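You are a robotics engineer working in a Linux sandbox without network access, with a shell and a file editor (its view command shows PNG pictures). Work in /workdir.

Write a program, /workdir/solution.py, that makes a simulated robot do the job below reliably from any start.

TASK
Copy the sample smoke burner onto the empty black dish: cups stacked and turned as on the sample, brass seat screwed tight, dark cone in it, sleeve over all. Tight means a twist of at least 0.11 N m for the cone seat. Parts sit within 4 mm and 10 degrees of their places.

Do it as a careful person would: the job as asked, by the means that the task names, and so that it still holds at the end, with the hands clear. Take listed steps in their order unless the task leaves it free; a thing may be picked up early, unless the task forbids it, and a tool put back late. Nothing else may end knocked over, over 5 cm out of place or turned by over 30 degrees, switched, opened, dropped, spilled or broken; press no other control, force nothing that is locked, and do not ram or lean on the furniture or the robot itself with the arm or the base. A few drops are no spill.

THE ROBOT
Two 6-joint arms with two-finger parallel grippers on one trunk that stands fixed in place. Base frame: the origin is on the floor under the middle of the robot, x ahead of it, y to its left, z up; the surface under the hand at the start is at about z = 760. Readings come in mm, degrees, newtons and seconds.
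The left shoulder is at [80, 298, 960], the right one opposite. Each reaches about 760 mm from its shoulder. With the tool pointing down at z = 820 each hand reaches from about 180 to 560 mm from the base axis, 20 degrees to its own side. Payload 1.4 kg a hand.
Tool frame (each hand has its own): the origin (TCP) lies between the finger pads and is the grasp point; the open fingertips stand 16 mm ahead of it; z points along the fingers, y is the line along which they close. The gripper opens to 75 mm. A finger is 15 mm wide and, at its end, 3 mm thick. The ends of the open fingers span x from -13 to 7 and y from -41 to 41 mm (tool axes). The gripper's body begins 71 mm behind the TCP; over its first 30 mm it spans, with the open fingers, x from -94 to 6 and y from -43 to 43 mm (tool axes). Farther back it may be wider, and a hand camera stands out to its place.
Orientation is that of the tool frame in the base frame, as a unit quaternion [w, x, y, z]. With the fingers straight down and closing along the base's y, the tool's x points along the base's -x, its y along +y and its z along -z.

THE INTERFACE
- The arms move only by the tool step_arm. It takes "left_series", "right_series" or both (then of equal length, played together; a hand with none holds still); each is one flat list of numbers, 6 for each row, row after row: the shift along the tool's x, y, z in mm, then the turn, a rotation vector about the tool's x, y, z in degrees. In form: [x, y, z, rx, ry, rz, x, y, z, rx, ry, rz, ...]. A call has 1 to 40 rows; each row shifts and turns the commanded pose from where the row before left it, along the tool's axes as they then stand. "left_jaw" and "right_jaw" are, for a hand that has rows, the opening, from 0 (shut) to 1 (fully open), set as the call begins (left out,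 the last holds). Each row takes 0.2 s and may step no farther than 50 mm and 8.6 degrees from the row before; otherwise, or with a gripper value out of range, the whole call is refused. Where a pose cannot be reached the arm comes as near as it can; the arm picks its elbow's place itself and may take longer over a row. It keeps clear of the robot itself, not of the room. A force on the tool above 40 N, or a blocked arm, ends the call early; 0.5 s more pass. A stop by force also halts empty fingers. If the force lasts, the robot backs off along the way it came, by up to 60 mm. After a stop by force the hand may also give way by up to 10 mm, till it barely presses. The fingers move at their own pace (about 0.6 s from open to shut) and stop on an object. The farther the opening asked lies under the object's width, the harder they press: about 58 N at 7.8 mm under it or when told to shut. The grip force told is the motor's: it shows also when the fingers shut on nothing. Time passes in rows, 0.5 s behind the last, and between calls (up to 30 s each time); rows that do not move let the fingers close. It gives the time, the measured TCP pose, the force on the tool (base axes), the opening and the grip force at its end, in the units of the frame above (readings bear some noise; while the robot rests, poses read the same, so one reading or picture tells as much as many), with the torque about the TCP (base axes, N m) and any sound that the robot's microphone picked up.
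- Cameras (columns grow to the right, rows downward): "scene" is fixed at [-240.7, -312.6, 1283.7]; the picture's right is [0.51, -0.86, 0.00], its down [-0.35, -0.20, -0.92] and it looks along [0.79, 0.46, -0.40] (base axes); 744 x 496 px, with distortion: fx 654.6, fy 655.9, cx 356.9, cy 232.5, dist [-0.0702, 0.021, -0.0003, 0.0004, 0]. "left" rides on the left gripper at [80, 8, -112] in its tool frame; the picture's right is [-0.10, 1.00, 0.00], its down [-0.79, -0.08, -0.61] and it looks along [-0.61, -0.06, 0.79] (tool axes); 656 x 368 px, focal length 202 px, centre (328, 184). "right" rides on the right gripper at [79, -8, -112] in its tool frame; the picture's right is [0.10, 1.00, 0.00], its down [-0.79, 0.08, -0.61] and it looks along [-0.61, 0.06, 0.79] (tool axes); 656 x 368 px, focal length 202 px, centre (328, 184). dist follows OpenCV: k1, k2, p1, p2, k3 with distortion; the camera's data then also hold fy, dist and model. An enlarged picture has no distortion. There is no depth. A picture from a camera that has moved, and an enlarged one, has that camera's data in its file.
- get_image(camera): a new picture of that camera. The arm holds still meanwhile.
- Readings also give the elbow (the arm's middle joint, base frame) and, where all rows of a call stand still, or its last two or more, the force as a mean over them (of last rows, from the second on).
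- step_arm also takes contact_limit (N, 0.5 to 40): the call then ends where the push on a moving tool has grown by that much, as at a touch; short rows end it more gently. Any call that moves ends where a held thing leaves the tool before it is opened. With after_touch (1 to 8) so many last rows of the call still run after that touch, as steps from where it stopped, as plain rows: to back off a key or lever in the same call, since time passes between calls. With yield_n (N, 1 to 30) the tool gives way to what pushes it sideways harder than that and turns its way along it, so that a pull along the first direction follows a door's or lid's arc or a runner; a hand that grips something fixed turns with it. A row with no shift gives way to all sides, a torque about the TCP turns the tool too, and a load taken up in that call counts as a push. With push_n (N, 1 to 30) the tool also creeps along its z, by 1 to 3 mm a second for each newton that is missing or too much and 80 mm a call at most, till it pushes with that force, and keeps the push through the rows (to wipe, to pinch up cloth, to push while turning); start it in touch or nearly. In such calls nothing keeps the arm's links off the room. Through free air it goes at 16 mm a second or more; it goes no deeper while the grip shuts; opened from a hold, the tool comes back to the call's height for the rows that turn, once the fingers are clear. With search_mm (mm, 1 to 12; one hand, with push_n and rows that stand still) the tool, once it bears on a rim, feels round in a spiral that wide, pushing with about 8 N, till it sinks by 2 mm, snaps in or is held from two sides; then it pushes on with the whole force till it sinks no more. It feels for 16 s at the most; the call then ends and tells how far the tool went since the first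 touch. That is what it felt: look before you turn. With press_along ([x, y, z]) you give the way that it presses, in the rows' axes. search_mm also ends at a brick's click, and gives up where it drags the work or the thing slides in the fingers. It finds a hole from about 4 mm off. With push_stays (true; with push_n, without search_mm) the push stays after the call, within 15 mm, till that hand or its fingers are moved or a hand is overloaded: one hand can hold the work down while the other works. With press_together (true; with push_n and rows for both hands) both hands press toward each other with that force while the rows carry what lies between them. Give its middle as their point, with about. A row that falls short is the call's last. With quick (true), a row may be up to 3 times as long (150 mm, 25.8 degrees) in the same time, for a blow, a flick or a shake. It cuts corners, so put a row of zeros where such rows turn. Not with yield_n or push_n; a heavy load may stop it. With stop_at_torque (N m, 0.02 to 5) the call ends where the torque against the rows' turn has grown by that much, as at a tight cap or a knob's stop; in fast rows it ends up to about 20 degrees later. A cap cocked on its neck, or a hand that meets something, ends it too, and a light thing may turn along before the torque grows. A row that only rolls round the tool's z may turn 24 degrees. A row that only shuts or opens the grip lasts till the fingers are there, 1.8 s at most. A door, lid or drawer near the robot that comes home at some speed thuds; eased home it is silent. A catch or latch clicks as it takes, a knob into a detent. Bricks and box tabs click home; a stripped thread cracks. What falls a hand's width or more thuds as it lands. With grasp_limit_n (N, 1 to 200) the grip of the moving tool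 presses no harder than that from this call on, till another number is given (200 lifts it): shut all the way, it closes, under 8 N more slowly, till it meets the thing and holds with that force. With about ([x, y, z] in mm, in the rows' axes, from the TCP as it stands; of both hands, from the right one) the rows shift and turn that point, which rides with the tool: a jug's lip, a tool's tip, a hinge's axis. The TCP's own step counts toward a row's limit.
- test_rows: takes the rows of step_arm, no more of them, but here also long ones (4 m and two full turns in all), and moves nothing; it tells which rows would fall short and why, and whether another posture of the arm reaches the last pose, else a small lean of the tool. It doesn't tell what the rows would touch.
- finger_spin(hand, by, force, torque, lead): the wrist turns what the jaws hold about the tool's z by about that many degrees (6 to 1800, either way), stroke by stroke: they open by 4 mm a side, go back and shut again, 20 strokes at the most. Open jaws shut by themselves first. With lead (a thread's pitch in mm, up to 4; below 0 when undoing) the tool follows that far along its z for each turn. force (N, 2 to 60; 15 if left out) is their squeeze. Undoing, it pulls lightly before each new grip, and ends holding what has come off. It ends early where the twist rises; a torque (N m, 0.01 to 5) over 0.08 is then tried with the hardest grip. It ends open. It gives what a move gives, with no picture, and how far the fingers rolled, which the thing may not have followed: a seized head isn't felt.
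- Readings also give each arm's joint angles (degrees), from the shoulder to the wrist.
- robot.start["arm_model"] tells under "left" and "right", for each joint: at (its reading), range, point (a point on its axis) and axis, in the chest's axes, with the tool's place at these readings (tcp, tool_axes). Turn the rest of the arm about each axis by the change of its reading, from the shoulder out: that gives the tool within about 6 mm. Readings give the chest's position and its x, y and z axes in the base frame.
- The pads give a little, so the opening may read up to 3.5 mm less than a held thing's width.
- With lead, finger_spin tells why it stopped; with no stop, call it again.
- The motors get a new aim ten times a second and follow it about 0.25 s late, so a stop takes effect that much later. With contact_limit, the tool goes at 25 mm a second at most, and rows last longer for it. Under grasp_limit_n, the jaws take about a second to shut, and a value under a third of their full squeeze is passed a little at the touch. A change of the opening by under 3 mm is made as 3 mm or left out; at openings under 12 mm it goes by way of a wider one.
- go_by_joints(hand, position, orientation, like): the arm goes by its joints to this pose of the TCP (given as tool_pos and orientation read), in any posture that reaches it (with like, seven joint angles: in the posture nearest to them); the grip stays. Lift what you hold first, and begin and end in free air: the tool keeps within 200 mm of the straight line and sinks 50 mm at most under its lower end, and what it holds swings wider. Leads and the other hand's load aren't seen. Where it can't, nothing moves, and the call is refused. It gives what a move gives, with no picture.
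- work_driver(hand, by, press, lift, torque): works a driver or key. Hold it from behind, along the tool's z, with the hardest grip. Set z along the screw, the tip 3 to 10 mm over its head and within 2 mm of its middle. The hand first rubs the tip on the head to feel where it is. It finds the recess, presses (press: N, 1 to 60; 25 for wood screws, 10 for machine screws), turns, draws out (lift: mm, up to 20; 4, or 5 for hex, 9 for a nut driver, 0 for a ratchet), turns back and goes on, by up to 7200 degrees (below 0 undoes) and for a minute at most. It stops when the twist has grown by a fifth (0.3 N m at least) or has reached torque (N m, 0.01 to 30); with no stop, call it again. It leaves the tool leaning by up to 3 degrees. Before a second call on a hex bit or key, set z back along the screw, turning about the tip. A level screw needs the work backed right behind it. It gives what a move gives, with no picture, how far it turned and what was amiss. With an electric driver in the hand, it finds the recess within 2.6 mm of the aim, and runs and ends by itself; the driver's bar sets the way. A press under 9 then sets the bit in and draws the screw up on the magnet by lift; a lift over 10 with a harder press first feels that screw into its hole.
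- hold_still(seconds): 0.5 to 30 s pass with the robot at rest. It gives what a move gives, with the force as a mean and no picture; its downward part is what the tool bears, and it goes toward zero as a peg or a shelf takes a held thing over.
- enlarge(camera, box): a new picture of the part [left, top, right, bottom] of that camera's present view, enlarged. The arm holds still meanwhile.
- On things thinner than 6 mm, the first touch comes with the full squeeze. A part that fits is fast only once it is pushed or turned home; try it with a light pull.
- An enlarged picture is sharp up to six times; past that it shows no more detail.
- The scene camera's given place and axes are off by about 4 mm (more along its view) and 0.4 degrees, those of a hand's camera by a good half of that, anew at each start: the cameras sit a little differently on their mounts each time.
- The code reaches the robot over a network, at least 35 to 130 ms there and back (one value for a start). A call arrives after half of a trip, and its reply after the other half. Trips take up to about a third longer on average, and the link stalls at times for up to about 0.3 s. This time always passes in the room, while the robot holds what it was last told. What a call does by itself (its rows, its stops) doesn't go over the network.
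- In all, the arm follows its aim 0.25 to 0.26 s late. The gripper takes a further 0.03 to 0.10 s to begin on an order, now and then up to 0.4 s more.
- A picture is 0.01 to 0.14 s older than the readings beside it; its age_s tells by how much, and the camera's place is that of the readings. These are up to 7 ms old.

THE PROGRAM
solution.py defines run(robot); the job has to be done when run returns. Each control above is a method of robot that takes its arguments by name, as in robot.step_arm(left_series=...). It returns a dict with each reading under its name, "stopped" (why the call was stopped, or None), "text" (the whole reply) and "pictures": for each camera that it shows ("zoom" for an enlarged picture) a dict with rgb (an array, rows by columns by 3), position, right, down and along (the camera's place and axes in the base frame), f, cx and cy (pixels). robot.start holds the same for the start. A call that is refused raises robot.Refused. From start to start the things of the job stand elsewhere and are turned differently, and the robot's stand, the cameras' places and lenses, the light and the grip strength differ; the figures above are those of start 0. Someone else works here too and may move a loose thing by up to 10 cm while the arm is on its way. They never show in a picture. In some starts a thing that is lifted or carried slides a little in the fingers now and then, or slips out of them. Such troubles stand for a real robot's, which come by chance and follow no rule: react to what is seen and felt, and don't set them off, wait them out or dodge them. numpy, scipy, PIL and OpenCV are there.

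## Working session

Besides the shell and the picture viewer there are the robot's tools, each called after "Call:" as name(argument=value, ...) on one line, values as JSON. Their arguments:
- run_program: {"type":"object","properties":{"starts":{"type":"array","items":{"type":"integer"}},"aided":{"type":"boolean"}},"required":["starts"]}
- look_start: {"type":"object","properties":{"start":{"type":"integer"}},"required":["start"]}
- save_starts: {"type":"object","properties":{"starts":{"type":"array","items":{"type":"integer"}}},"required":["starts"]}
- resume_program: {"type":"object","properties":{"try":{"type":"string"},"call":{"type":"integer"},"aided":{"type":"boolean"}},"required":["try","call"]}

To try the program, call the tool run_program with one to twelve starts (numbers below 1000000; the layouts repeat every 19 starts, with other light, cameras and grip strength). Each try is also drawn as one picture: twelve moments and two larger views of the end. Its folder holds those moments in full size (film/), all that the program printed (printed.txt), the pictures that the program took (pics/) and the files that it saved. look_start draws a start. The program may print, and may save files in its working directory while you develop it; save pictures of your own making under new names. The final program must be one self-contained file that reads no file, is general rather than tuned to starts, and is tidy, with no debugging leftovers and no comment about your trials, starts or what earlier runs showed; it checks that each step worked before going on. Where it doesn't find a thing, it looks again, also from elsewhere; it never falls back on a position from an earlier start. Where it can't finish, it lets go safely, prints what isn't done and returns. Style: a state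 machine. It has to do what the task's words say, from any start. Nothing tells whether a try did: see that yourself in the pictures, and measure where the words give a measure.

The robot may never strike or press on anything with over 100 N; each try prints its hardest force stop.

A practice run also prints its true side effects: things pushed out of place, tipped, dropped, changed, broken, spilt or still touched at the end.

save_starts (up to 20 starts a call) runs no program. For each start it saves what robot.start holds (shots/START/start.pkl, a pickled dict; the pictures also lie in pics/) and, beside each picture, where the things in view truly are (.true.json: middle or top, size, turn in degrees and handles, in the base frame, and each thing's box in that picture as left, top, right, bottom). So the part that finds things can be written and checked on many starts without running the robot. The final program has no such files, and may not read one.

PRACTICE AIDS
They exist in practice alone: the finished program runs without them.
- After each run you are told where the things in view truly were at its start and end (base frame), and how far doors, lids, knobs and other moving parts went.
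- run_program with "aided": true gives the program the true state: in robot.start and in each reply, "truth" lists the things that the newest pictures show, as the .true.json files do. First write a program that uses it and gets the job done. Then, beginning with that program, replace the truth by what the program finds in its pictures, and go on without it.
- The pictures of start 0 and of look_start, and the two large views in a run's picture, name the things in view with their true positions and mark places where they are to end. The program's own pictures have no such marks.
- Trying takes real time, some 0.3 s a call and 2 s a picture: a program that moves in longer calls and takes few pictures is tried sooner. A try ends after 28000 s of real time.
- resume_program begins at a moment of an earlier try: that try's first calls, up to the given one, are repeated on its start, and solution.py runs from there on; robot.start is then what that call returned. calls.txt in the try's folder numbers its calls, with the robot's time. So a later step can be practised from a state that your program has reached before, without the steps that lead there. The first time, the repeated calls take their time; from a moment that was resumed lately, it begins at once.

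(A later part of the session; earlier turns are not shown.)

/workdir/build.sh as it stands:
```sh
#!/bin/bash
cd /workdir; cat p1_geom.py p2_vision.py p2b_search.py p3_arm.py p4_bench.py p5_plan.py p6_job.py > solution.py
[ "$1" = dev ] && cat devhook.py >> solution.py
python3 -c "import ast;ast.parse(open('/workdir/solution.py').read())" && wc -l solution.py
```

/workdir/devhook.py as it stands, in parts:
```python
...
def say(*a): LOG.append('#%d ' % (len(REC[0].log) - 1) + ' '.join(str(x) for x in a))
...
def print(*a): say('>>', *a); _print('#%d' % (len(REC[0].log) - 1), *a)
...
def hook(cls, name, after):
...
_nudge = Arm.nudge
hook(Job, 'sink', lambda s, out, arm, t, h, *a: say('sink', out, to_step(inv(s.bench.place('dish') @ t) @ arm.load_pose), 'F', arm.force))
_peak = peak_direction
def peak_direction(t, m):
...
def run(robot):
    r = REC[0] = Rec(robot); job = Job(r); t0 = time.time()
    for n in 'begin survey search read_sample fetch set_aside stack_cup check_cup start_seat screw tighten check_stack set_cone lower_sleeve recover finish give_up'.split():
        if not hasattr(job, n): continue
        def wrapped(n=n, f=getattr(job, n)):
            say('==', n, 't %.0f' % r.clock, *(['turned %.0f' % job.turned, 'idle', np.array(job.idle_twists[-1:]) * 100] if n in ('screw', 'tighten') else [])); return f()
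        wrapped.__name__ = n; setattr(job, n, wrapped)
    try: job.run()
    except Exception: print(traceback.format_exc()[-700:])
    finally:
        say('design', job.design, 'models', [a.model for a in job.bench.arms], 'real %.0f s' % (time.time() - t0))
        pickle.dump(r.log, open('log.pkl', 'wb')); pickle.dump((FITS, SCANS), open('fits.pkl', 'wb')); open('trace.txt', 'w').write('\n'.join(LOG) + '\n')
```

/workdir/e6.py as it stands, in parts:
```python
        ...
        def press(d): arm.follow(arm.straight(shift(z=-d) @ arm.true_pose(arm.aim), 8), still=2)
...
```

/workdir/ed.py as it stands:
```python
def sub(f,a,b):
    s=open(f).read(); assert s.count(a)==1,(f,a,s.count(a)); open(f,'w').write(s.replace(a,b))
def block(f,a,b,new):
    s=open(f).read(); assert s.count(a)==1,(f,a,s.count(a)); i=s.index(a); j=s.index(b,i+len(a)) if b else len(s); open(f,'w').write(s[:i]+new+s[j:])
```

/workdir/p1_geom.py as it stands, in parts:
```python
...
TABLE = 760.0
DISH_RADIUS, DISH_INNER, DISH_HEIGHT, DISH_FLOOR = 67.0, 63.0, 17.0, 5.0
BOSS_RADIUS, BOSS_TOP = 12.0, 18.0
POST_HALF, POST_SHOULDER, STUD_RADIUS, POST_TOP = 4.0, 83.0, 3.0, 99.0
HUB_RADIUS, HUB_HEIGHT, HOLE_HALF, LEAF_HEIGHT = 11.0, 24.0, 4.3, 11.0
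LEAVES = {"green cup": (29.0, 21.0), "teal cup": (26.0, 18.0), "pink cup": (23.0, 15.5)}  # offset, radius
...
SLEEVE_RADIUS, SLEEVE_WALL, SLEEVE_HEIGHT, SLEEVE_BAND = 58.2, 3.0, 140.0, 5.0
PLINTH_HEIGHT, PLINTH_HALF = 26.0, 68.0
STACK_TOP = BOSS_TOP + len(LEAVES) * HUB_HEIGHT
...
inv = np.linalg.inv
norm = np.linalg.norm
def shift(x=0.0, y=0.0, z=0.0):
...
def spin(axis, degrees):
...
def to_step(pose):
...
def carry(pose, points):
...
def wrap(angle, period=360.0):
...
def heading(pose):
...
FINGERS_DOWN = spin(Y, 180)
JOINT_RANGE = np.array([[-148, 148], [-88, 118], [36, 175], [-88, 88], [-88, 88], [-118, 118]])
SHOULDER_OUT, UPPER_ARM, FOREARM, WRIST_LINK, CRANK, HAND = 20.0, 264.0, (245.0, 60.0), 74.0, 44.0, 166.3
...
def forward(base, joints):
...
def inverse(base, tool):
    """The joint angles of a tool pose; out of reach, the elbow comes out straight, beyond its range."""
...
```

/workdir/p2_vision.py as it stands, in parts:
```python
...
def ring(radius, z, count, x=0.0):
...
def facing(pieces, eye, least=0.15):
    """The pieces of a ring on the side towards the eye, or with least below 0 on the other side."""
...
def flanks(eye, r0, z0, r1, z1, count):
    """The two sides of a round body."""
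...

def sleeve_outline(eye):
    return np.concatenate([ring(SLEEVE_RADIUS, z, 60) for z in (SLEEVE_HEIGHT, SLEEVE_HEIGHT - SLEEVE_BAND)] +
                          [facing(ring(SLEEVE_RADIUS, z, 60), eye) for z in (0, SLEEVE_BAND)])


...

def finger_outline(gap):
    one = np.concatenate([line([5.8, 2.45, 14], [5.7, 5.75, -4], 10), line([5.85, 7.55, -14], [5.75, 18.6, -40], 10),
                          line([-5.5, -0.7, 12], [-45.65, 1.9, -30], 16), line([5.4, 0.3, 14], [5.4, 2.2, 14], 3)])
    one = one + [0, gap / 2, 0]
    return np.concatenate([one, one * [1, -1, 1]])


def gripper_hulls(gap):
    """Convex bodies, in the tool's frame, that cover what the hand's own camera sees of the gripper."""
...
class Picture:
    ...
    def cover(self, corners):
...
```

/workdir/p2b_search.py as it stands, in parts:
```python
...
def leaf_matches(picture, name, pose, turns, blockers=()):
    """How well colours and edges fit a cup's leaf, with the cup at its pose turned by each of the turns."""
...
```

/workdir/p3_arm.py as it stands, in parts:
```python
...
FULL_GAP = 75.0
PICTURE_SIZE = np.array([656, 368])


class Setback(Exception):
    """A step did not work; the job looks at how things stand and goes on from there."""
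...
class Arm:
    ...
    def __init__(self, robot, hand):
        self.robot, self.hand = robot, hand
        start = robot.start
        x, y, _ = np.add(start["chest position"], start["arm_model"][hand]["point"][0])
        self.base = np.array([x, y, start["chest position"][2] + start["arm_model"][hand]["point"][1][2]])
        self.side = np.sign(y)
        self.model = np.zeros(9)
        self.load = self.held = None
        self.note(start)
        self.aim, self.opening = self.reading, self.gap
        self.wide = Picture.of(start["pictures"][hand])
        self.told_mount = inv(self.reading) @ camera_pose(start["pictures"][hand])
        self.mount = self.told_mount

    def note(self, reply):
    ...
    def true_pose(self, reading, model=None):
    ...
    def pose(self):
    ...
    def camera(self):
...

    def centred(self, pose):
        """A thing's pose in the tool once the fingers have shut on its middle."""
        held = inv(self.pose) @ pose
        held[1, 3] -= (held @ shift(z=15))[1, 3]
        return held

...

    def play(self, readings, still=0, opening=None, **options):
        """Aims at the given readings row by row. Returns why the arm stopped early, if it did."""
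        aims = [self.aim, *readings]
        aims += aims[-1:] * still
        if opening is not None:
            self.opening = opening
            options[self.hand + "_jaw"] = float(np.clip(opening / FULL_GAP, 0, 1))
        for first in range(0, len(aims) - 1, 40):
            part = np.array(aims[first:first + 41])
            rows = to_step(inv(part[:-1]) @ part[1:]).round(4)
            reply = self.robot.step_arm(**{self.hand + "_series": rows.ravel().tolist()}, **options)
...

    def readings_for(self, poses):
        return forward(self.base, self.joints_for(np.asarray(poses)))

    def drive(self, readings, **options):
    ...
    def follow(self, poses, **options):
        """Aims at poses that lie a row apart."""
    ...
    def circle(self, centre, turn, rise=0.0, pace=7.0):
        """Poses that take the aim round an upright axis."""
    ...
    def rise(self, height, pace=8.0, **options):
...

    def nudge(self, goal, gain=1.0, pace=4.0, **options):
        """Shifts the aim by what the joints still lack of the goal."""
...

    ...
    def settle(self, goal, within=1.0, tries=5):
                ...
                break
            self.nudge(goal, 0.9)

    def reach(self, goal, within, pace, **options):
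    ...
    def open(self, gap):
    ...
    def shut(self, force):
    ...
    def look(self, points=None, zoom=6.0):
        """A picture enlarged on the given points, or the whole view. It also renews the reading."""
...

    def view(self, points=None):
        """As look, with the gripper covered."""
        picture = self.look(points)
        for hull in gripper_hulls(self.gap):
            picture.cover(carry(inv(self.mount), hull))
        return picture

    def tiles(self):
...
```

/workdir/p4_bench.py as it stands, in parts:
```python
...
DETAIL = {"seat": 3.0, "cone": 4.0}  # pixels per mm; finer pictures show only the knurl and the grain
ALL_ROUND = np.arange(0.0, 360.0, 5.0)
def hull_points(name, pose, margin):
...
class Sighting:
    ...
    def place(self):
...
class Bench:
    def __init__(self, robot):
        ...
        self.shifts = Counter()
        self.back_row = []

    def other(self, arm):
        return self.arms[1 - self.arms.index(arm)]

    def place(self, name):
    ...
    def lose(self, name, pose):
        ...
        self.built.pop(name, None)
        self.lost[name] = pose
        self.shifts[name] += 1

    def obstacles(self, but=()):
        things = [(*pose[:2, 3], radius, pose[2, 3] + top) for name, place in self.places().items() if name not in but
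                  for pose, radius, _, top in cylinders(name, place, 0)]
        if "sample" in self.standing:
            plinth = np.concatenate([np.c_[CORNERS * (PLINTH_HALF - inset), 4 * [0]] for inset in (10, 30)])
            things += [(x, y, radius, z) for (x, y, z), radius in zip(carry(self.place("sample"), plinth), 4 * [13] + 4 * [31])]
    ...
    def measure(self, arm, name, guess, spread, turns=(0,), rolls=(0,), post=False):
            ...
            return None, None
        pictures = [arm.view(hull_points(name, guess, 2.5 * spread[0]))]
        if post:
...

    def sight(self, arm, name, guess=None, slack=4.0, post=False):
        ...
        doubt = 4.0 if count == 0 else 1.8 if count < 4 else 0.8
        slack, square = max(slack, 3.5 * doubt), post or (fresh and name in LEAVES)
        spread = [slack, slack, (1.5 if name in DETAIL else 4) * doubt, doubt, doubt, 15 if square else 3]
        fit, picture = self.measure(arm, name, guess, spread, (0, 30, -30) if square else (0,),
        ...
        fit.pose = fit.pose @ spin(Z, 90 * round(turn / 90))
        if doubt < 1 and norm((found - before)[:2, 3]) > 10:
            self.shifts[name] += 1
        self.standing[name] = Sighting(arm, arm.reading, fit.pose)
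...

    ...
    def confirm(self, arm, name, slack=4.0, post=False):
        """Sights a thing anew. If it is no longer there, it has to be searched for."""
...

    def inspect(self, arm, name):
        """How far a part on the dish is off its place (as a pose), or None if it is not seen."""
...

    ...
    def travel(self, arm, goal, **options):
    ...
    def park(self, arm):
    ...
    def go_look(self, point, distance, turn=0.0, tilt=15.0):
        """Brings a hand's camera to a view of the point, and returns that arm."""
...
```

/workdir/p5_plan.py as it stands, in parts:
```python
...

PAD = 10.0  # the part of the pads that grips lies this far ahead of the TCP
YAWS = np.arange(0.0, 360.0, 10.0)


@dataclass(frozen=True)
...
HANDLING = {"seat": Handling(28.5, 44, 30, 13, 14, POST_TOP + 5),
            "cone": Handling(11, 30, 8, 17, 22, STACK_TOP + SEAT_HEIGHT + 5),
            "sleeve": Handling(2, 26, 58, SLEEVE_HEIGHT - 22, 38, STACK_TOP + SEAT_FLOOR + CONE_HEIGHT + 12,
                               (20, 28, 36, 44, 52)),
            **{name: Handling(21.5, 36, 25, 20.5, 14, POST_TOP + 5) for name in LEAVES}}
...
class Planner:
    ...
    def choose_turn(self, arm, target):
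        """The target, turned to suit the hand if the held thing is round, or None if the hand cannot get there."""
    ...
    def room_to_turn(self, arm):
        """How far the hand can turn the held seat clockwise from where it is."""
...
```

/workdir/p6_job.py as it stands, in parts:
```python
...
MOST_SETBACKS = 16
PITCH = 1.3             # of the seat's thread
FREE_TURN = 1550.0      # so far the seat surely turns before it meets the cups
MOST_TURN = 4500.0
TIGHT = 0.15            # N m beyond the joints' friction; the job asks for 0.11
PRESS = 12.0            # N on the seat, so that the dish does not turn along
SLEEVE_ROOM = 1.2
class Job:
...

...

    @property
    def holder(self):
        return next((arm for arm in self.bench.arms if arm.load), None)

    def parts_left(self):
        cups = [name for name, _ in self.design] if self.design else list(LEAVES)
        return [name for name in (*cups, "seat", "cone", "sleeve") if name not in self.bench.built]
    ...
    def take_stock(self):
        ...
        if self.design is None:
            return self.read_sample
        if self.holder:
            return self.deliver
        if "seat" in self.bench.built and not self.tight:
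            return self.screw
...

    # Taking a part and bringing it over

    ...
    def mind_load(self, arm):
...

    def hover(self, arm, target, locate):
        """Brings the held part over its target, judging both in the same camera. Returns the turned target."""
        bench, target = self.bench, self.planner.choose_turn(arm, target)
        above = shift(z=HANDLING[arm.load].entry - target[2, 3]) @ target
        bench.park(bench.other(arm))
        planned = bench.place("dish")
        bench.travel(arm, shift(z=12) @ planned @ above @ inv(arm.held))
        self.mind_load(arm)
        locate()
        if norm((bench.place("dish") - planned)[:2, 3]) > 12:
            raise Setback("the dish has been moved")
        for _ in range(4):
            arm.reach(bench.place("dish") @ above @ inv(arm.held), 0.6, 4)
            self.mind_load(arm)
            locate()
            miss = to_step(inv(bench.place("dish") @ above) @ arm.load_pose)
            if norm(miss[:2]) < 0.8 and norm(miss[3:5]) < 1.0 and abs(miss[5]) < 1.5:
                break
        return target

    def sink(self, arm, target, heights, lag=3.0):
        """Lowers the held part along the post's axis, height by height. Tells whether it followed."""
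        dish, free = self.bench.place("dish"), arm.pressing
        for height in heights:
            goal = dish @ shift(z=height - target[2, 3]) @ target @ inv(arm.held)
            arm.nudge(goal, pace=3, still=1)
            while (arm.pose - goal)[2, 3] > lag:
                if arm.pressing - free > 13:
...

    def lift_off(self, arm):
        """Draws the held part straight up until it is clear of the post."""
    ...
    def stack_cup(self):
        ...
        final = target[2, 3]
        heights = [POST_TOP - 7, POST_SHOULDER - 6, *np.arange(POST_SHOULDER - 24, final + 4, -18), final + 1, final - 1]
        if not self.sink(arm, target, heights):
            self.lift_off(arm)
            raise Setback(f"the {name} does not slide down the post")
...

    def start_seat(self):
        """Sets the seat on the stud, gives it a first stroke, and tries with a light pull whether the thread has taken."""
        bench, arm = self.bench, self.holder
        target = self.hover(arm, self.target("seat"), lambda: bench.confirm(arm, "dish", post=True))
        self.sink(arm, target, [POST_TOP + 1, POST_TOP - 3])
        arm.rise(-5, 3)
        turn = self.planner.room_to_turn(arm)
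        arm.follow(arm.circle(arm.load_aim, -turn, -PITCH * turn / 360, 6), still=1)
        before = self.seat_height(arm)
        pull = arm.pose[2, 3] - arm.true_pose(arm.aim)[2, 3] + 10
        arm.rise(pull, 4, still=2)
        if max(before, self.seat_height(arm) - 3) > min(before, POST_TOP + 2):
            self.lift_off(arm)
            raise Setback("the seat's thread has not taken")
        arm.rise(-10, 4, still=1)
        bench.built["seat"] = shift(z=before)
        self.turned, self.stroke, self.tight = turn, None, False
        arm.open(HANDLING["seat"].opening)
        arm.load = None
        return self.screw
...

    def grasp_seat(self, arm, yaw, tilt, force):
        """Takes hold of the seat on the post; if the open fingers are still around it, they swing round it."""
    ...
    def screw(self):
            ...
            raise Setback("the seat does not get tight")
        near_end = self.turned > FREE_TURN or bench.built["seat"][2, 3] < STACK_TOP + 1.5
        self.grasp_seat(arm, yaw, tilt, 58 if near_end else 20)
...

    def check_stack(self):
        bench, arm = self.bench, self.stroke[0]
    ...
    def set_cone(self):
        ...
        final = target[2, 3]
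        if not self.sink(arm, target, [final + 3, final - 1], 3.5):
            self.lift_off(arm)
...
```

Call:
run_program(starts=[1])

```text
start 1: the program ran to its end; ended at 205 s after 104 calls; force stops 0; side effects: none; picture: runs/013_start1/film.png
truly, at the start (base frame, mm): burner dish middle [528.0, 47.0, 809.0], turned -89.0 degrees; large leaf cup middle [408.0, -172.0, 772.0], turned 129.0 degrees; medium leaf cup middle [386.0, 264.0, 772.0], turned 92.0 degrees; small leaf cup middle [440.0, 164.0, 772.0], turned 68.0 degrees; backflow cone middle [417.0, 99.0, 776.0], turned -29.0 degrees; wind sleeve middle [544.0, -126.0, 830.0], turned 98.0 degrees; cone seat middle [413.0, -86.0, 769.0], turned 23.0 degrees; sample burner middle [571.0, 218.0, 846.0], turned -86.0 degrees
truly, at the end (base frame, mm): burner dish middle [528.0, 47.0, 809.0], turned -89.0 degrees; large leaf cup middle [408.0, -172.0, 772.0], turned 129.0 degrees; medium leaf cup middle [386.0, 264.0, 772.0], turned 92.0 degrees; small leaf cup middle [440.0, 164.0, 772.0], turned 68.0 degrees; backflow cone middle [417.0, 99.0, 776.0], turned -29.0 degrees; wind sleeve middle [544.0, -126.0, 830.0], turned 98.0 degrees; cone seat middle [413.0, -86.0, 769.0], turned 23.0 degrees; sample burner middle [571.0, 218.0, 846.0], turned -86.0 degrees
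truly, parts that move: ink pad lid turns from 0 (shut) to 170 (open) degrees: -0 at the start, -0 to -0 on the way, -0 at the end
  1.0 -0.3] ang [-0.1  0.1 -0.2] off [-0.0  0.3  0.3 -0.4  0.2 -0.2]
  rise 6 [0.1 0.2 1.7] [ 0.1  0.6 -0.3] [ 0.1 -0.6  1.4] [ 0.5 -0.7 -0.7] [ 0.6 -0.3  2.0] ang [0.2 0.0 0.1] off [ 0.1  0.0  0.8 -0.6 -0.1  0.2]
  down [0.7 0.1 0.0] [0.1 0.3 1.6] [0.2 0.1 2.4] [-0.7  0.0  1.1] ang [0.2 0.0 0.1]
  up   [-1.4  0.7 -6.3] [-1.3  1.6 -6.4] [-0.8  0.9 -6.1] [-1.3  0.6 -6.1] ang [0.1 0.8 0.2]
left [-30.2  47.7  55.0  60.3 -10.7 -31.2]
  rise 12 [-1.7  0.5 -3.0] [ 1.7 -1.3  3.7] [-0.8  0.8 -2.2] [ 0.0 -0.5  1.9] [1.0 0.2 0.6] ang [ 0.0 -0.2 -0.2] off [ 0.0 -0.1  0.3 -0.3 -0.0 -0.1]
  rise 6 [-1.3 -0.2 -2.8] [0.5 0.8 1.1] [1.0 0.2 1.6] [ 0.6 -0.2 -0.7] [-0.7 -0.5 -0.1] ang [ 0.3 -0.0  0.0] off [ 0.0 -0.2  0.0 -0.0 -0.1  0.0]
  down [-0.9  0.4 -0.4] [-0.4 -0.8  3.1] [ 0.0 -0.8  9.3] [-0.3 -1.3 19.9] ang [-0.5 -1.2  0.1]
  up   [-0.1 -0.8  9.0] [-0.5 -0.8  2.6] [-0.3 -0.8  1.6] [-1.4  1.0 -1.7] ang [ 0.1  0.0 -0.3]
left [-28.6  21.5  96.2  52.8   7.4  37.9]
  rise 12 [-0.1 -1.2  1.9] [ 0.8 -0.1  0.6] [-0.8  0.6  0.6] [ 1.8 -0.7  0.7] [-0.6  1.8 -1.8] ang [-0.2  0.0 -0.1] off [-0.1  0.1  0.3 -0.3 -0.0  0.1]
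  rise 6 [ 1.0 -0.7  3.4] [ 0.1  0.6 -1.5] [-1.2  1.4 -2.2] [0.3 0.6 1.0] [ 1.5 -1.3  0.7] ang [ 0.0 -0.4 -0.0] off [-0.1  0.2  0.2  0.0 -0.1 -0.0]
  down [ 0.5 -1.4  0.8] [ 0.2 -0.7  1.7] [ 0.7 -1.5  1.6] [ 2.0 -2.7  3.5] ang [ 0.0 -0.3 -0.0]
  up   [-1.1 -0.2 -4.1] [-0.8 -0.3 -4.2] [ 0.1  0.0 -4.1] [-0.9 -0.3 -4.9] ang [-0.4  0.3  0.1]
right [39.5 40.1 73.1 30.8  0.3  0.4]
  rise 12 [0.6 0.0 5.1] [-0.8 -1.4 -2.1] [-0.8 -1.3 -2.6] [0.9 0.8 3.6] [-0.5 -0.9 -1.8] ang [0.1 0.1 0.0] off [ 0.0  0.7 -0.5  0.0  0.4 -0.1]
  rise 6 [-1.3 -1.9 -1.3] [ 0.1 -0.5  0.7] [1.1 0.4 3.3] [ 0.4 -0.5  3.1] [-0.3  1.1  0.7] ang [-0.1 -0.1 -0.1] off [ 0.1  0.8 -0.3 -0.1 -0.0 -0.2]
  down [-0.8  0.8 -0.3] [-0.7 -0.3 -0.6] [-1.2  0.1 -0.2] [-1.4  0.2  1.5] ang [-0.1 -0.1  0.0]
  up   [-1.6 -0.1 -6.6] [ -2.4  -0.3 -10.0] [-1.2  0.2 -9.7] [-1.0  0.5 -9.0] ang [-0.2  0.6 -0.1]
right [ 40.7  44.8  60.3  56.1  -7.0 -19.6]
  rise 12 [-1.7 -0.8  0.7] [0.2 0.6 2.0] [ 0.0 -1.4 -0.5] [-1.3 -1.0 -1.7] [1.1 0.4 3.1] ang [ 0.2 -0.2  0.1] off [-0.0  0.7 -0.6 -0.2  0.3  0.2]
  rise 6 [-2.5 -2.5 -2.0] [1.7 2.1 7.8] [-0.9 -0.7 -2.1] [0.7 0.6 2.7] [ 0.3 -0.2 -1.1] ang [-0.2 -0.1  0.0] off [ 0.0  1.0 -0.9  0.4  0.0 -0.1]
  down [-1.5 -1.0 -2.2] [0.1 0.1 0.8] [0.1 1.1 1.3] [-0.2 -0.9  0.5] ang [-0.2 -0.2  0.0]
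  up   [-0.4 -0.4 -4.0] [-0.8 -0.7 -7.9] [-0.6 -1.5 -8.7] [-0.7 -1.4 -9.5] ang [ 0.1  0.9 -0.2]
```

```bash
cd /workdir && rm -f v/m.png; python3 pc.py 012_start0 2 1 f583 f592 f597 f620 f647 f566
```

```text
ok
```

View /workdir/v/m.png

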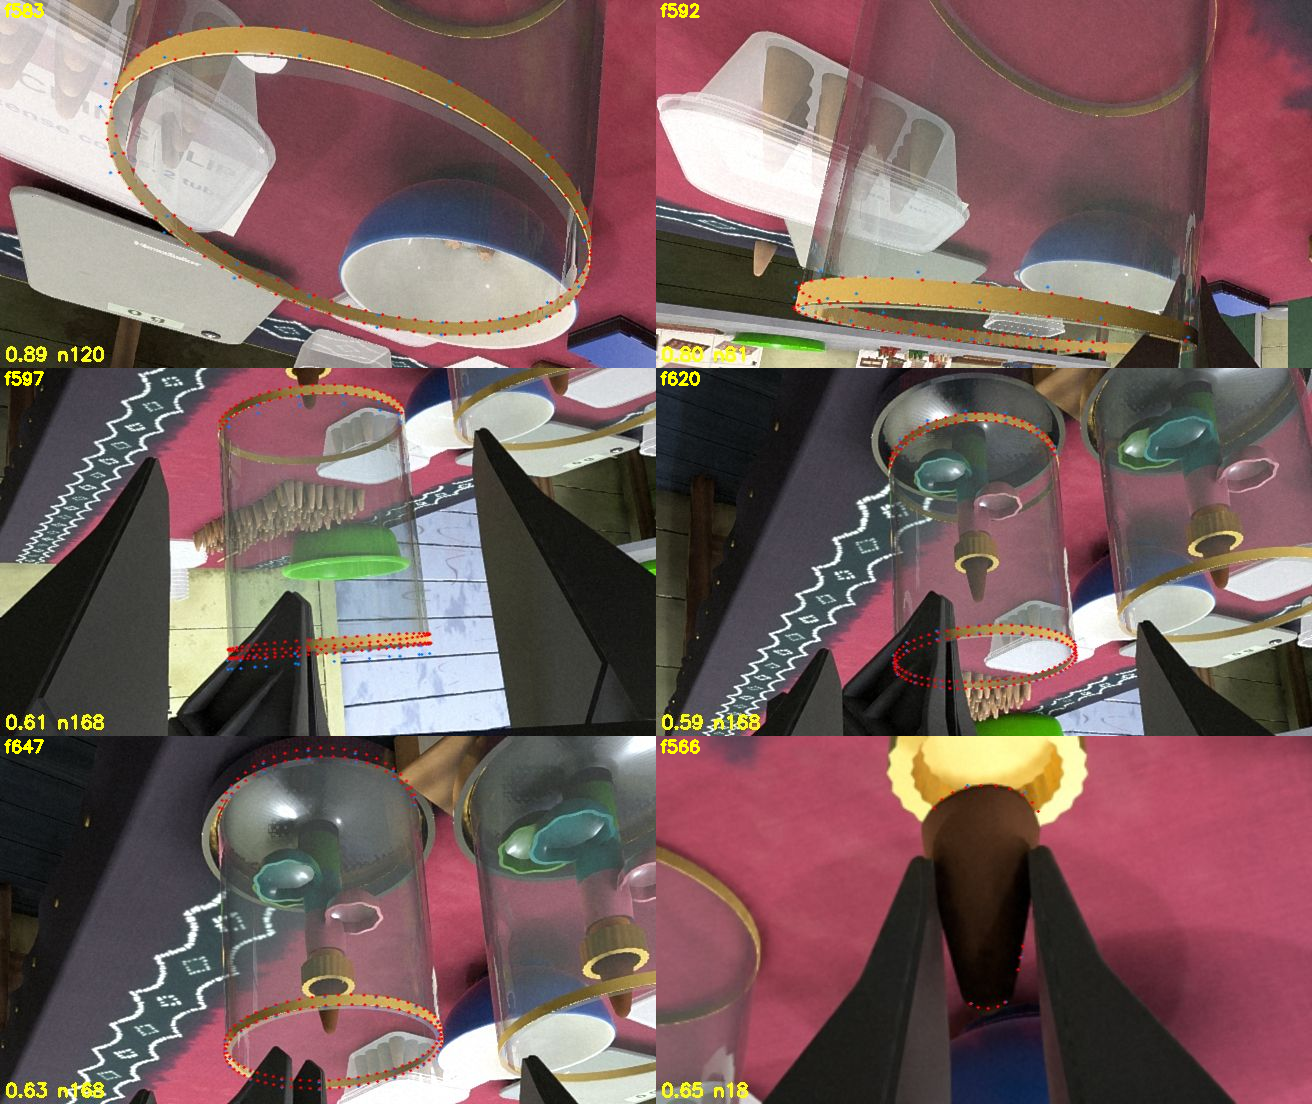

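```bash
cd /workdir && python3 - <<'E'
from ed import *
sub('p1_geom.py','67.0, 63.0, 17.0, 5.0','67.0, 63.0, 17.0, 8.0')
sub('p1_geom.py','PLINTH_HEIGHT, PLINTH_HALF = 26.0','PLINTH_HEIGHT, PLINTH_HALF = 24.0')
sub('p1_geom.py','[36, 175]','[38, 175]')
block('p2_vision.py','def sleeve_outline','def finger_outline','''def sleeve_rim(foot):
    return [ring(SLEEVE_RADIUS, foot + z, 60) for z in (SLEEVE_HEIGHT, SLEEVE_HEIGHT - SLEEVE_BAND)]


def sleeve_outline(eye):
    foot = [ring(SLEEVE_RADIUS, z, 40) for z in (0, SLEEVE_BAND)]
    return np.concatenate([*sleeve_rim(0), *foot, flanks(eye, SLEEVE_RADIUS, 20, SLEEVE_RADIUS, SLEEVE_HEIGHT - 10, 10)])


def sample_outline(eye):
    dish = [facing(ring(radius, DISH_HEIGHT, 60), eye) for radius in (DISH_RADIUS, DISH_INNER)]
    return np.concatenate([*sleeve_rim(DISH_FLOOR), *dish])


''')
# arm
sub('p3_arm.py','PICTURE_SIZE = np.array([656, 368])\n','''PAD = 10.0  # the part of the pads that grips lies this far ahead of the TCP
STIFFNESS = np.array([80, 80, 80, 10, 10, 10])  # of the joints, in N m per radian
PICTURE_SIZE = np.array([656, 368])
''')
sub('p5_plan.py','PAD = 10.0  # the part of the pads that grips lies this far ahead of the TCP\n','')
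sub('p3_arm.py','self.aim, self.opening = self.reading, self.gap','self.aim, self.opening, self.push = self.reading, self.gap, 0.0')
block('p3_arm.py','    @property\n    def pressing','    def centred','''    @property
    def bearing_down(self):
        """About the force with which the soft joints press down, judged from how far the aim lies below the tool."""
        return (self.reading - self.aim)[2, 3] * 0.4 * (475 / norm(self.pose[:2, 3] - self.base[:2])) ** 2

''')
block('p3_arm.py','    def play(','    def readings_for','''    def commands(self, aims, pushes):
        """The aims, changed so that the soft joints push the pads straight down with the given forces."""
        joints = inverse(self.base, aims)
        moved = forward(self.base, joints[:, None] + 0.01 * np.eye(6)) - forward(self.base, joints)[:, None]
        levers = (moved @ [0, 0, PAD, 1])[..., 2] / np.radians(0.01) / 1000
        pushing = forward(self.base, joints - np.degrees(pushes[:, None] * levers / STIFFNESS))
        return np.where(pushes[:, None, None] > 0, pushing, aims)

    def play(self, readings, still=0, opening=None, push=None, **options):
        """Aims at the given readings row by row. Returns why the arm stopped early, if it did."""
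        aims = np.array([self.aim, *readings])
        pushes = np.linspace(self.push, self.push if push is None else push, len(aims))
        aims, pushes = (np.concatenate([part, part[[-1] * still]]) for part in (aims, pushes))
        commands = self.commands(aims, pushes)
        rows = to_step(inv(commands[:-1]) @ commands[1:]).round(4)
        if opening is not None:
            self.opening = opening
            options[self.hand + "_jaw"] = float(np.clip(opening / FULL_GAP, 0, 1))
        for first in range(0, len(rows), 40):
            part = rows[first:first + 40]
            reply = self.robot.step_arm(**{self.hand + "_series": part.ravel().tolist()}, **options)
            self.note(reply)
            if reply["stopped"] or any("out of reach" in key for key in reply):
                self.aim, self.push = self.reading, 0.0
                return reply["stopped"] or "out of reach"
            self.aim, self.push = aims[first + len(part)], pushes[first + len(part)]
        return None

''')
sub('p3_arm.py','''    def nudge(self''','''    def press(self, force):
        """Pushes down with the force from now on."""
        self.drive([self.aim] * (int(abs(force - self.push) / 1.5) + 1), still=1, push=force)

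    def nudge(self''')
sub('p3_arm.py','''            self.nudge(goal, 0.9)
''','''            if norm((self.aim - self.reading)[:3, 3]) > 22:
                raise Setback(f"something is in the {self.hand} hand's way")
            self.nudge(goal, 0.8)
''')
sub('p3_arm.py','''    def view(self, points=None):
        """As look, with the gripper covered."""
        picture = self.look(points)
        for hull in gripper_hulls(self.gap):
            picture.cover(carry(inv(self.mount), hull))
        return picture
''','''    def view(self, points=None, others=()):
        """As look, with this gripper and those of the other arms covered."""
        picture = self.look(points)
        for arm in (self, *others):
            for hull in gripper_hulls(arm.gap):
                corners = carry(inv(self.camera) @ arm.pose, hull)
                if arm is self or corners[:, 2].min() > 20:
                    picture.cover(corners)
        return picture
''')
# bench
sub('p4_bench.py','pictures = [arm.view(hull_points(name, guess, 2.5 * spread[0]))]','pictures = [arm.view(hull_points(name, guess, 2.5 * spread[0]), [self.other(arm)] * (name == "sleeve"))]')
sub('p4_bench.py','''        self.back_row = []

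    def other''','''        self.back_row = []
        self.home = None    # the dish's pose when its heading was read, unless it has been moved since

    def other''')
sub('p4_bench.py','''        self.lost[name] = pose
        self.shifts[name] += 1
''','''        self.lost[name] = pose
        self.note_moved(name)

    def note_moved(self, name):
        self.shifts[name] += 1
        if name == "dish":
            self.home = None
''')
sub('p4_bench.py','''norm((found - before)[:2, 3]) > 10:
            self.shifts[name] += 1''','''norm((found - before)[:2, 3]) > 10:
            self.note_moved(name)''')
sub('p4_bench.py','''        slack, square = max(slack, 3.5 * doubt), post or (fresh and name in LEAVES)
        spread = [slack, slack, (1.5 if name in DETAIL else 4) * doubt, doubt, doubt, 15 if square else 3]''','''        slack, square = max(slack, 3.5 * doubt), (post and self.home is None) or (fresh and name in LEAVES)
        spread = [slack, slack, (1.5 if name in DETAIL else 4) * doubt, doubt, doubt, 15 if square else 2]''')
sub('p4_bench.py','''    def inspect(self''','''    def read_leaves(self, arm):
        """Takes the dish's heading from the leaves of the cups on it. Tells whether they were clear to see."""
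        dish, cups = self.place("dish"), [name for name in self.built if name in LEAVES]
        picture = arm.view(carry(dish, np.concatenate([ring(52, z, 12)[:, 0] for z in (BOSS_TOP, STACK_TOP)])))
        seen = inv(arm.camera) @ dish
        column = [(seen, HUB_RADIUS + 1, 0, BOSS_TOP + len(cups) * HUB_HEIGHT)]
        matches = [leaf_matches(picture, name, seen @ self.built[name], ALL_ROUND, column) for name in cups]
        turn, lead = peak_direction(ALL_ROUND, np.mean(matches, 0))
        if lead > 0.25:
            self.standing["dish"].pose = self.standing["dish"].pose @ spin(Z, turn)
        return lead > 0.25

    def inspect(self''')
# job
sub('p6_job.py','PITCH = 1.3 ','PITCH = 0.75')
sub('p6_job.py','PRESS = 12.0 ','PRESS = 9.0  ')
sub('p6_job.py','''            return self.read_sample
''','''            return self.read_sample
        if self.bench.home is None:
            return self.read_dish
''')
sub('p6_job.py','''    # Taking a part and''','''    def read_dish(self):
        """Reads how the dish is turned: from its square post, or from the leaves once it bears cups."""
        bench, headings = self.bench, []
        for turn in (0, 35, -35, 15, -15):
            arm = bench.go_look(bench.place("dish")[:3, 3] + [0, 0, 55], 230, turn, 25)
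            bench.confirm(arm, "dish", 6.0, post=not bench.built)
            if bench.built and not bench.read_leaves(arm):
                continue
            dish = bench.place("dish")
            if any(abs(wrap(heading(dish) - earlier)) < 4 for earlier in headings):
                bench.home = dish
                return self.take_stock
            headings.append(heading(dish))
        raise Setback("cannot make out how the dish is turned")

    # Taking a part and''')
block('p6_job.py','    def hover(','    def lift_off','''    def hover(self, arm, target, locate):
        """Brings the held part over its target, judging both in the same camera. Returns the turned target."""
        bench, target = self.bench, self.planner.choose_turn(arm, target)
        above = shift(z=HANDLING[arm.load].entry - target[2, 3]) @ target
        bench.park(bench.other(arm))
        bench.travel(arm, shift(z=12) @ bench.place("dish") @ above @ inv(arm.held))
        for _ in range(5):
            self.mind_load(arm)
            locate()
            if bench.home is None:
                raise Setback("the dish has been moved")
            miss = to_step(inv(bench.place("dish") @ above) @ arm.load_pose)
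            if norm(miss[:2]) < 1.2 and miss[2] < 4 and norm(miss[3:5]) < 1.0 and abs(miss[5]) < 1.5:
                break
            arm.reach(bench.place("dish") @ above @ inv(arm.held), 0.8, 4)
        return target

    def lower(self, arm, height):
        """Lowers the held part straight down until it is at the height or rests. Returns how far it stays above."""
        def lack():
            return (arm.load_pose - self.bench.place("dish"))[2, 3] - height

        while lack() > -1.5 and arm.bearing_down < (4.0 if lack() > 2 else 2.0):
            arm.rise(-np.clip(lack() + 3, 3, 12), 3, still=1)
        return lack()

''')
block('p6_job.py','''        heights = [POST_TOP - 7''','''            self.lift_off(arm)''','''        if self.lower(arm, final) > 4:
            bench.home = None
''')
block('p6_job.py','    def start_seat','    def grasp_seat','''    def start_seat(self):
        """Sets the seat on the stud and gives it a first stroke."""
        bench, arm = self.bench, self.holder
        self.hover(arm, self.target("seat"), lambda: bench.confirm(arm, "dish", post=True))
        self.lower(arm, THREAD_START)
        self.mind_load(arm)
        height = (arm.load_pose - bench.place("dish"))[2, 3]
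        if height > THREAD_START + 3:
            self.lift_off(arm)
            raise Setback("the seat does not go onto the stud")
        turn = self.planner.room_to_turn(arm)
        arm.follow(arm.circle(arm.load_aim, -turn, 0, 6), still=1)
        bench.built["seat"] = shift(z=height)
        self.turned, self.stroke, self.tight = turn, None, False
        arm.open(HANDLING["seat"].opening)
        arm.load = None
        return self.screw

''')
sub('p6_job.py','FREE_TURN = 1550.0 ','THREAD_START = 93.5     # the height at which the seat rests on the stud before it is turned\nFREE_TURN = 1550.0 ')
block('p6_job.py','        near_end = self.turned > FREE_TURN','    def check_stack','''        self.grasp_seat(arm, yaw, tilt, 58 if self.turned > FREE_TURN else 20)
        if bench.home is not None and bench.read_leaves(arm) and wrap(heading(bench.home) - heading(bench.place("dish"))) > 20:
            self.turned = max(self.turned, FREE_TURN + 1)
            arm.shut(58)
        near_end, start = self.turned > FREE_TURN, heading(arm.pose @ FINGERS_DOWN)
        arm.press(self.press if near_end else 1.0)
        if near_end:
            stop = arm.play(arm.readings_for(arm.circle(arm.load_aim, -turn, 0, 5)), still=2, stop_at_torque=0.12)
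        else:
            stop = arm.play(arm.readings_for(arm.circle(arm.load_aim, -turn)), still=2)
        turned = wrap(start - heading(arm.pose @ FINGERS_DOWN))
        self.turned += turned
        bench.built["seat"] = shift(z=max(STACK_TOP, bench.built["seat"][2, 3] - PITCH * turned / 360))
        if stop and near_end:
            return self.tighten
        if not stop:
            self.idle_twists.append(arm.twist)
        self.release_seat(arm)
        return self.screw

    @staticmethod
    def release_seat(arm):
        """Lets go while still bearing down a little, so that the hand does not lift the dish."""
        if arm.push > 2:
            arm.press(2.0)
        arm.open(HANDLING["seat"].opening)
        arm.press(0.0)

    def tighten(self):
        """Twists on by small steps until the twist, less the joints' friction, stays above what is asked."""
        arm = self.stroke[0]
        idle, twists = np.median(self.idle_twists or [0.08]), []
        arm.press(self.press)
        for _ in range(12):
            arm.follow(arm.circle(arm.load_aim, -1.5), still=3)
            twists.append(arm.twist - idle)
            if len(twists) > 2 and min(twists[-2:]) > TIGHT:
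                self.tight = True
                break
        slack = wrap(heading(arm.pose @ FINGERS_DOWN) - heading(arm.true_pose(arm.aim) @ FINGERS_DOWN))
        arm.follow(arm.circle(arm.load_aim, slack), still=1)
        self.release_seat(arm)
        print("twist on the seat (N m):", *(f"{twist:.2f}" for twist in twists))
        if not self.tight:
            self.press += 2 * (max(twists) > TIGHT / 2)
            return self.screw
        arm.rise(30)
        return self.check_stack

''')
sub('p6_job.py','if not self.sink(arm, target, [final + 3, final - 1], 3.5):','if self.lower(arm, final) > 3:')
sub('devhook.py',"hook(Job, 'sink', lambda s, out, arm, t, h, *a: say('sink', out, to_step(inv(s.bench.place('dish') @ t) @ arm.load_pose), 'F', arm.force))","hook(Job, 'lower', lambda s, out, arm, h: say('lower %.1f' % out, to_step(inv(s.bench.place('dish')) @ arm.load_pose), 'down %.1f' % arm.bearing_down))")
sub('devhook.py','read_sample fetch','read_sample read_dish fetch')
E
grep -n "give(" p*.py; ./build.sh dev
```

```text
1895 solution.py
```

Call:
run_program(starts=[0,1,2])

```text
start 0: the program ran to its end; ended at 1002 s after 778 calls; force stops 0; side effects: smoke dish on the floor; smoke large on the floor; smoke cone on the floor; smoke sleeve is still touched; picture: runs/014_start0/film.png
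truly, at the start (base frame, mm): burner dish middle [485.0, 90.0, 809.0], turned -92.0 degrees; large leaf cup middle [371.0, 37.0, 772.0], turned -99.0 degrees; medium leaf cup middle [354.0, 214.0, 772.0], turned 179.0 degrees; small leaf cup middle [359.0, 115.0, 772.0], turned -174.0 degrees; backflow cone middle [357.0, 298.0, 776.0], turned -98.0 degrees; wind sleeve middle [510.0, -60.0, 830.0], turned 90.0 degrees; cone seat middle [369.0, -39.0, 769.0], turned -44.0 degrees; sample burner middle [482.0, 266.0, 846.0], turned -103.0 degrees; incense cone middle [628.0, -156.0, 783.0], turned -150.0 degrees; incense cone middle [630.0, -137.0, 783.0], turned -110.0 degrees; incense cone middle [648.0, -158.0, 783.0], turned 50.0 degrees; incense cone middle [632.0, -118.0, 783.0], turned -70.0 degrees; incense cone middle [682.0, -383.0, 782.0], turned 30.0 degrees; incense cone middle [649.0, -139.0, 783.0], turned 90.0 degrees; tub lid middle [660.0, -130.0, 817.0], turned 85.0 degrees; incense cone middle [667.0, -160.0, 783.0], turned -110.0 degrees
truly, at the end (base frame, mm): burner dish middle [-31.0, -367.0, 49.0], turned -151.0 degrees; medium leaf cup middle [-39.0, -352.0, 54.0], turned 119.0 degrees; small leaf cup middle [-19.0, -360.0, 78.0], turned 29.0 degrees; wind sleeve middle [215.0, -425.0, 956.0], turned 47.0 degrees; cone seat middle [-31.0, -367.0, 99.0], turned -71.0 degrees; sample burner middle [482.0, 266.0, 846.0], turned -103.0 degrees
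truly, parts that move: ink pad lid turns from 0 (shut) to 170 (open) degrees: -0 at the start, -0 to -0 on the way, -0 at the end
#179 stack_cup: the left arm stopped early (stopped in row 6 (left hand): the held thing left the tool; the commanded pose is now the measured one)
#474 twist on the seat (N m): 0.07 0.10 0.13 0.18 0.15
#514 fetch: the sleeve is not where it was
#572 lower_sleeve: something is in the right hand's way
#642 search: cannot find the sleeve
#709 search: cannot find the sleeve
#778 search: cannot find the sleeve
#778 not done: sleeve

start 1: the program ran to its end; ended at 1227 s after 855 calls; force stops 0; side effects: none; picture: runs/014_start1/film.png
truly, at the start (base frame, mm): burner dish middle [528.0, 47.0, 809.0], turned -89.0 degrees; large leaf cup middle [408.0, -172.0, 772.0], turned 129.0 degrees; medium leaf cup middle [386.0, 264.0, 772.0], turned 92.0 degrees; small leaf cup middle [440.0, 164.0, 772.0], turned 68.0 degrees; backflow cone middle [417.0, 99.0, 776.0], turned -29.0 degrees; wind sleeve middle [544.0, -126.0, 830.0], turned 98.0 degrees; cone seat middle [413.0, -86.0, 769.0], turned 23.0 degrees; sample burner middle [571.0, 218.0, 846.0], turned -86.0 degrees
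truly, at the end (base frame, mm): burner dish middle [532.0, 47.0, 809.0], turned -92.0 degrees; large leaf cup middle [531.0, 27.0, 790.0], turned -93.0 degrees; medium leaf cup middle [516.0, 48.0, 814.0], turned 177.0 degrees; small leaf cup middle [534.0, 61.0, 838.0], turned 86.0 degrees; backflow cone middle [501.0, 57.0, 820.0], turned 179.0 degrees; wind sleeve middle [491.0, -113.0, 830.0], turned 140.0 degrees; cone seat middle [532.0, 47.0, 859.0], turned 58.0 degrees; incense cone middle [684.0, -148.0, 783.0], turned -30.0 degrees; incense cone middle [682.0, -168.0, 783.0], turned -70.0 degrees; reject bowl middle [705.0, 0.0, 794.0], turned 90.0 degrees; broken cone middle [699.0, 9.0, 781.0], turned 140.0 degrees; incense cone middle [680.0, -187.0, 783.0], turned -110.0 degrees; tub lid middle [710.0, -180.0, 817.0], turned 85.0 degrees; incense cone middle [703.0, -150.0, 783.0], turned 170.0 degrees; incense cone middle [679.0, -206.0, 783.0], turned -150.0 degrees; incense cone middle [701.0, -169.0, 783.0], turned 130.0 degrees
truly, parts that move: ink pad lid turns from 0 (shut) to 170 (open) degrees: -0 at the start, -0 to -0 on the way, -0 at the end
#509 twist on the seat (N m): 0.03 0.08 0.06 0.09 0.12 0.08 0.14 0.12 0.12 0.18 0.22
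#546 the cone is not seen in its place
#563 fetch: the fingers missed the sleeve
#587 fetch: the fingers missed the sleeve
#605 fetch: the fingers missed the sleeve
#626 fetch: the fingers missed the sleeve
#644 fetch: the fingers missed the sleeve
#664 fetch: the fingers missed the sleeve
#684 fetch: the fingers missed the sleeve
#701 fetch: the fingers missed the sleeve
#721 fetch: the fingers missed the sleeve
#729 fetch: the sleeve is not where it was
#753 fetch: the fingers missed the sleeve
#773 fetch: the fingers missed the sleeve
#781 fetch: the sleeve is not where it was
#797 fetch: the sleeve is not where it was
#815 fetch: the sleeve is not where it was
#834 fetch: the fingers missed the sleeve
#855 fetch: the fingers missed the sleeve
#855 not done: sleeve

start 2: the program ran to its end; ended at 304 s after 349 calls; force stops 0; side effects: none; picture: runs/014_start2/film.png
truly, at the start (base frame, mm): burner dish middle [438.0, -63.0, 809.0], turned -84.0 degrees; large leaf cup middle [352.0, -227.0, 772.0], turned -99.0 degrees; medium leaf cup middle [334.0, 76.0, 772.0], turned 136.0 degrees; small leaf cup middle [355.0, -383.0, 772.0], turned -109.0 degrees; backflow cone middle [400.0, 78.0, 776.0], turned 88.0 degrees; wind sleeve middle [465.0, -307.0, 830.0], turned 95.0 degrees; cone seat middle [475.0, -191.0, 769.0], turned -161.0 degrees; sample burner middle [496.0, 131.0, 846.0], turned -94.0 degrees; incense cone middle [579.0, -306.0, 783.0], turned -150.0 degrees; broken cone middle [599.0, -91.0, 781.0], turned 140.0 degrees; reject bowl middle [605.0, -100.0, 794.0], turned 90.0 degrees
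truly, at the end (base frame, mm): burner dish middle [438.0, -63.0, 809.0], turned -84.0 degrees; large leaf cup middle [441.0, -82.0, 790.0], turned -84.0 degrees; medium leaf cup middle [422.0, -64.0, 814.0], turned -175.0 degrees; small leaf cup middle [437.0, -48.0, 838.0], turned 96.0 degrees; backflow cone middle [400.0, 78.0, 776.0], turned 88.0 degrees; wind sleeve middle [465.0, -307.0, 830.0], turned 95.0 degrees; cone seat middle [475.0, -191.0, 769.0], turned -161.0 degrees; broken cone middle [599.0, -91.0, 781.0], turned 140.0 degrees; reject bowl middle [605.0, -100.0, 794.0], turned 90.0 degrees; broken cone middle [609.0, -110.0, 779.0], turned 90.0 degrees; sample burner middle [496.0, 131.0, 846.0], turned -94.0 degrees; incense cone middle [584.0, -248.0, 783.0], turned -30.0 degrees; incense cone middle [603.0, -250.0, 783.0], turned 170.0 degrees; incense cone middle [582.0, -268.0, 783.0], turned -70.0 degrees; incense cone middle [601.0, -269.0, 783.0], turned 130.0 degrees; incense cone middle [622.0, -252.0, 783.0], turned 10.0 degrees
truly, parts that move: ink pad lid turns from 0 (shut) to 170 (open) degrees: -0 at the start, -0 to -0 on the way, -0 at the end
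#209 read_sample: cannot make out the sample's cups
#327 fetch: no hand can get at the seat
#329 fetch: no hand can get at the seat
#331 fetch: no hand can get at the seat
#333 fetch: no hand can get at the seat
#335 fetch: no hand can get at the seat
#337 fetch: no hand can get at the seat
#339 fetch: no hand can get at the seat
#341 fetch: no hand can get at the seat
#343 fetch: no hand can get at the seat
#345 fetch: no hand can get at the seat
#347 fetch: no hand can get at the seat
#349 fetch: no hand can get at the seat
#349 not done: seat, cone, sleeve
```

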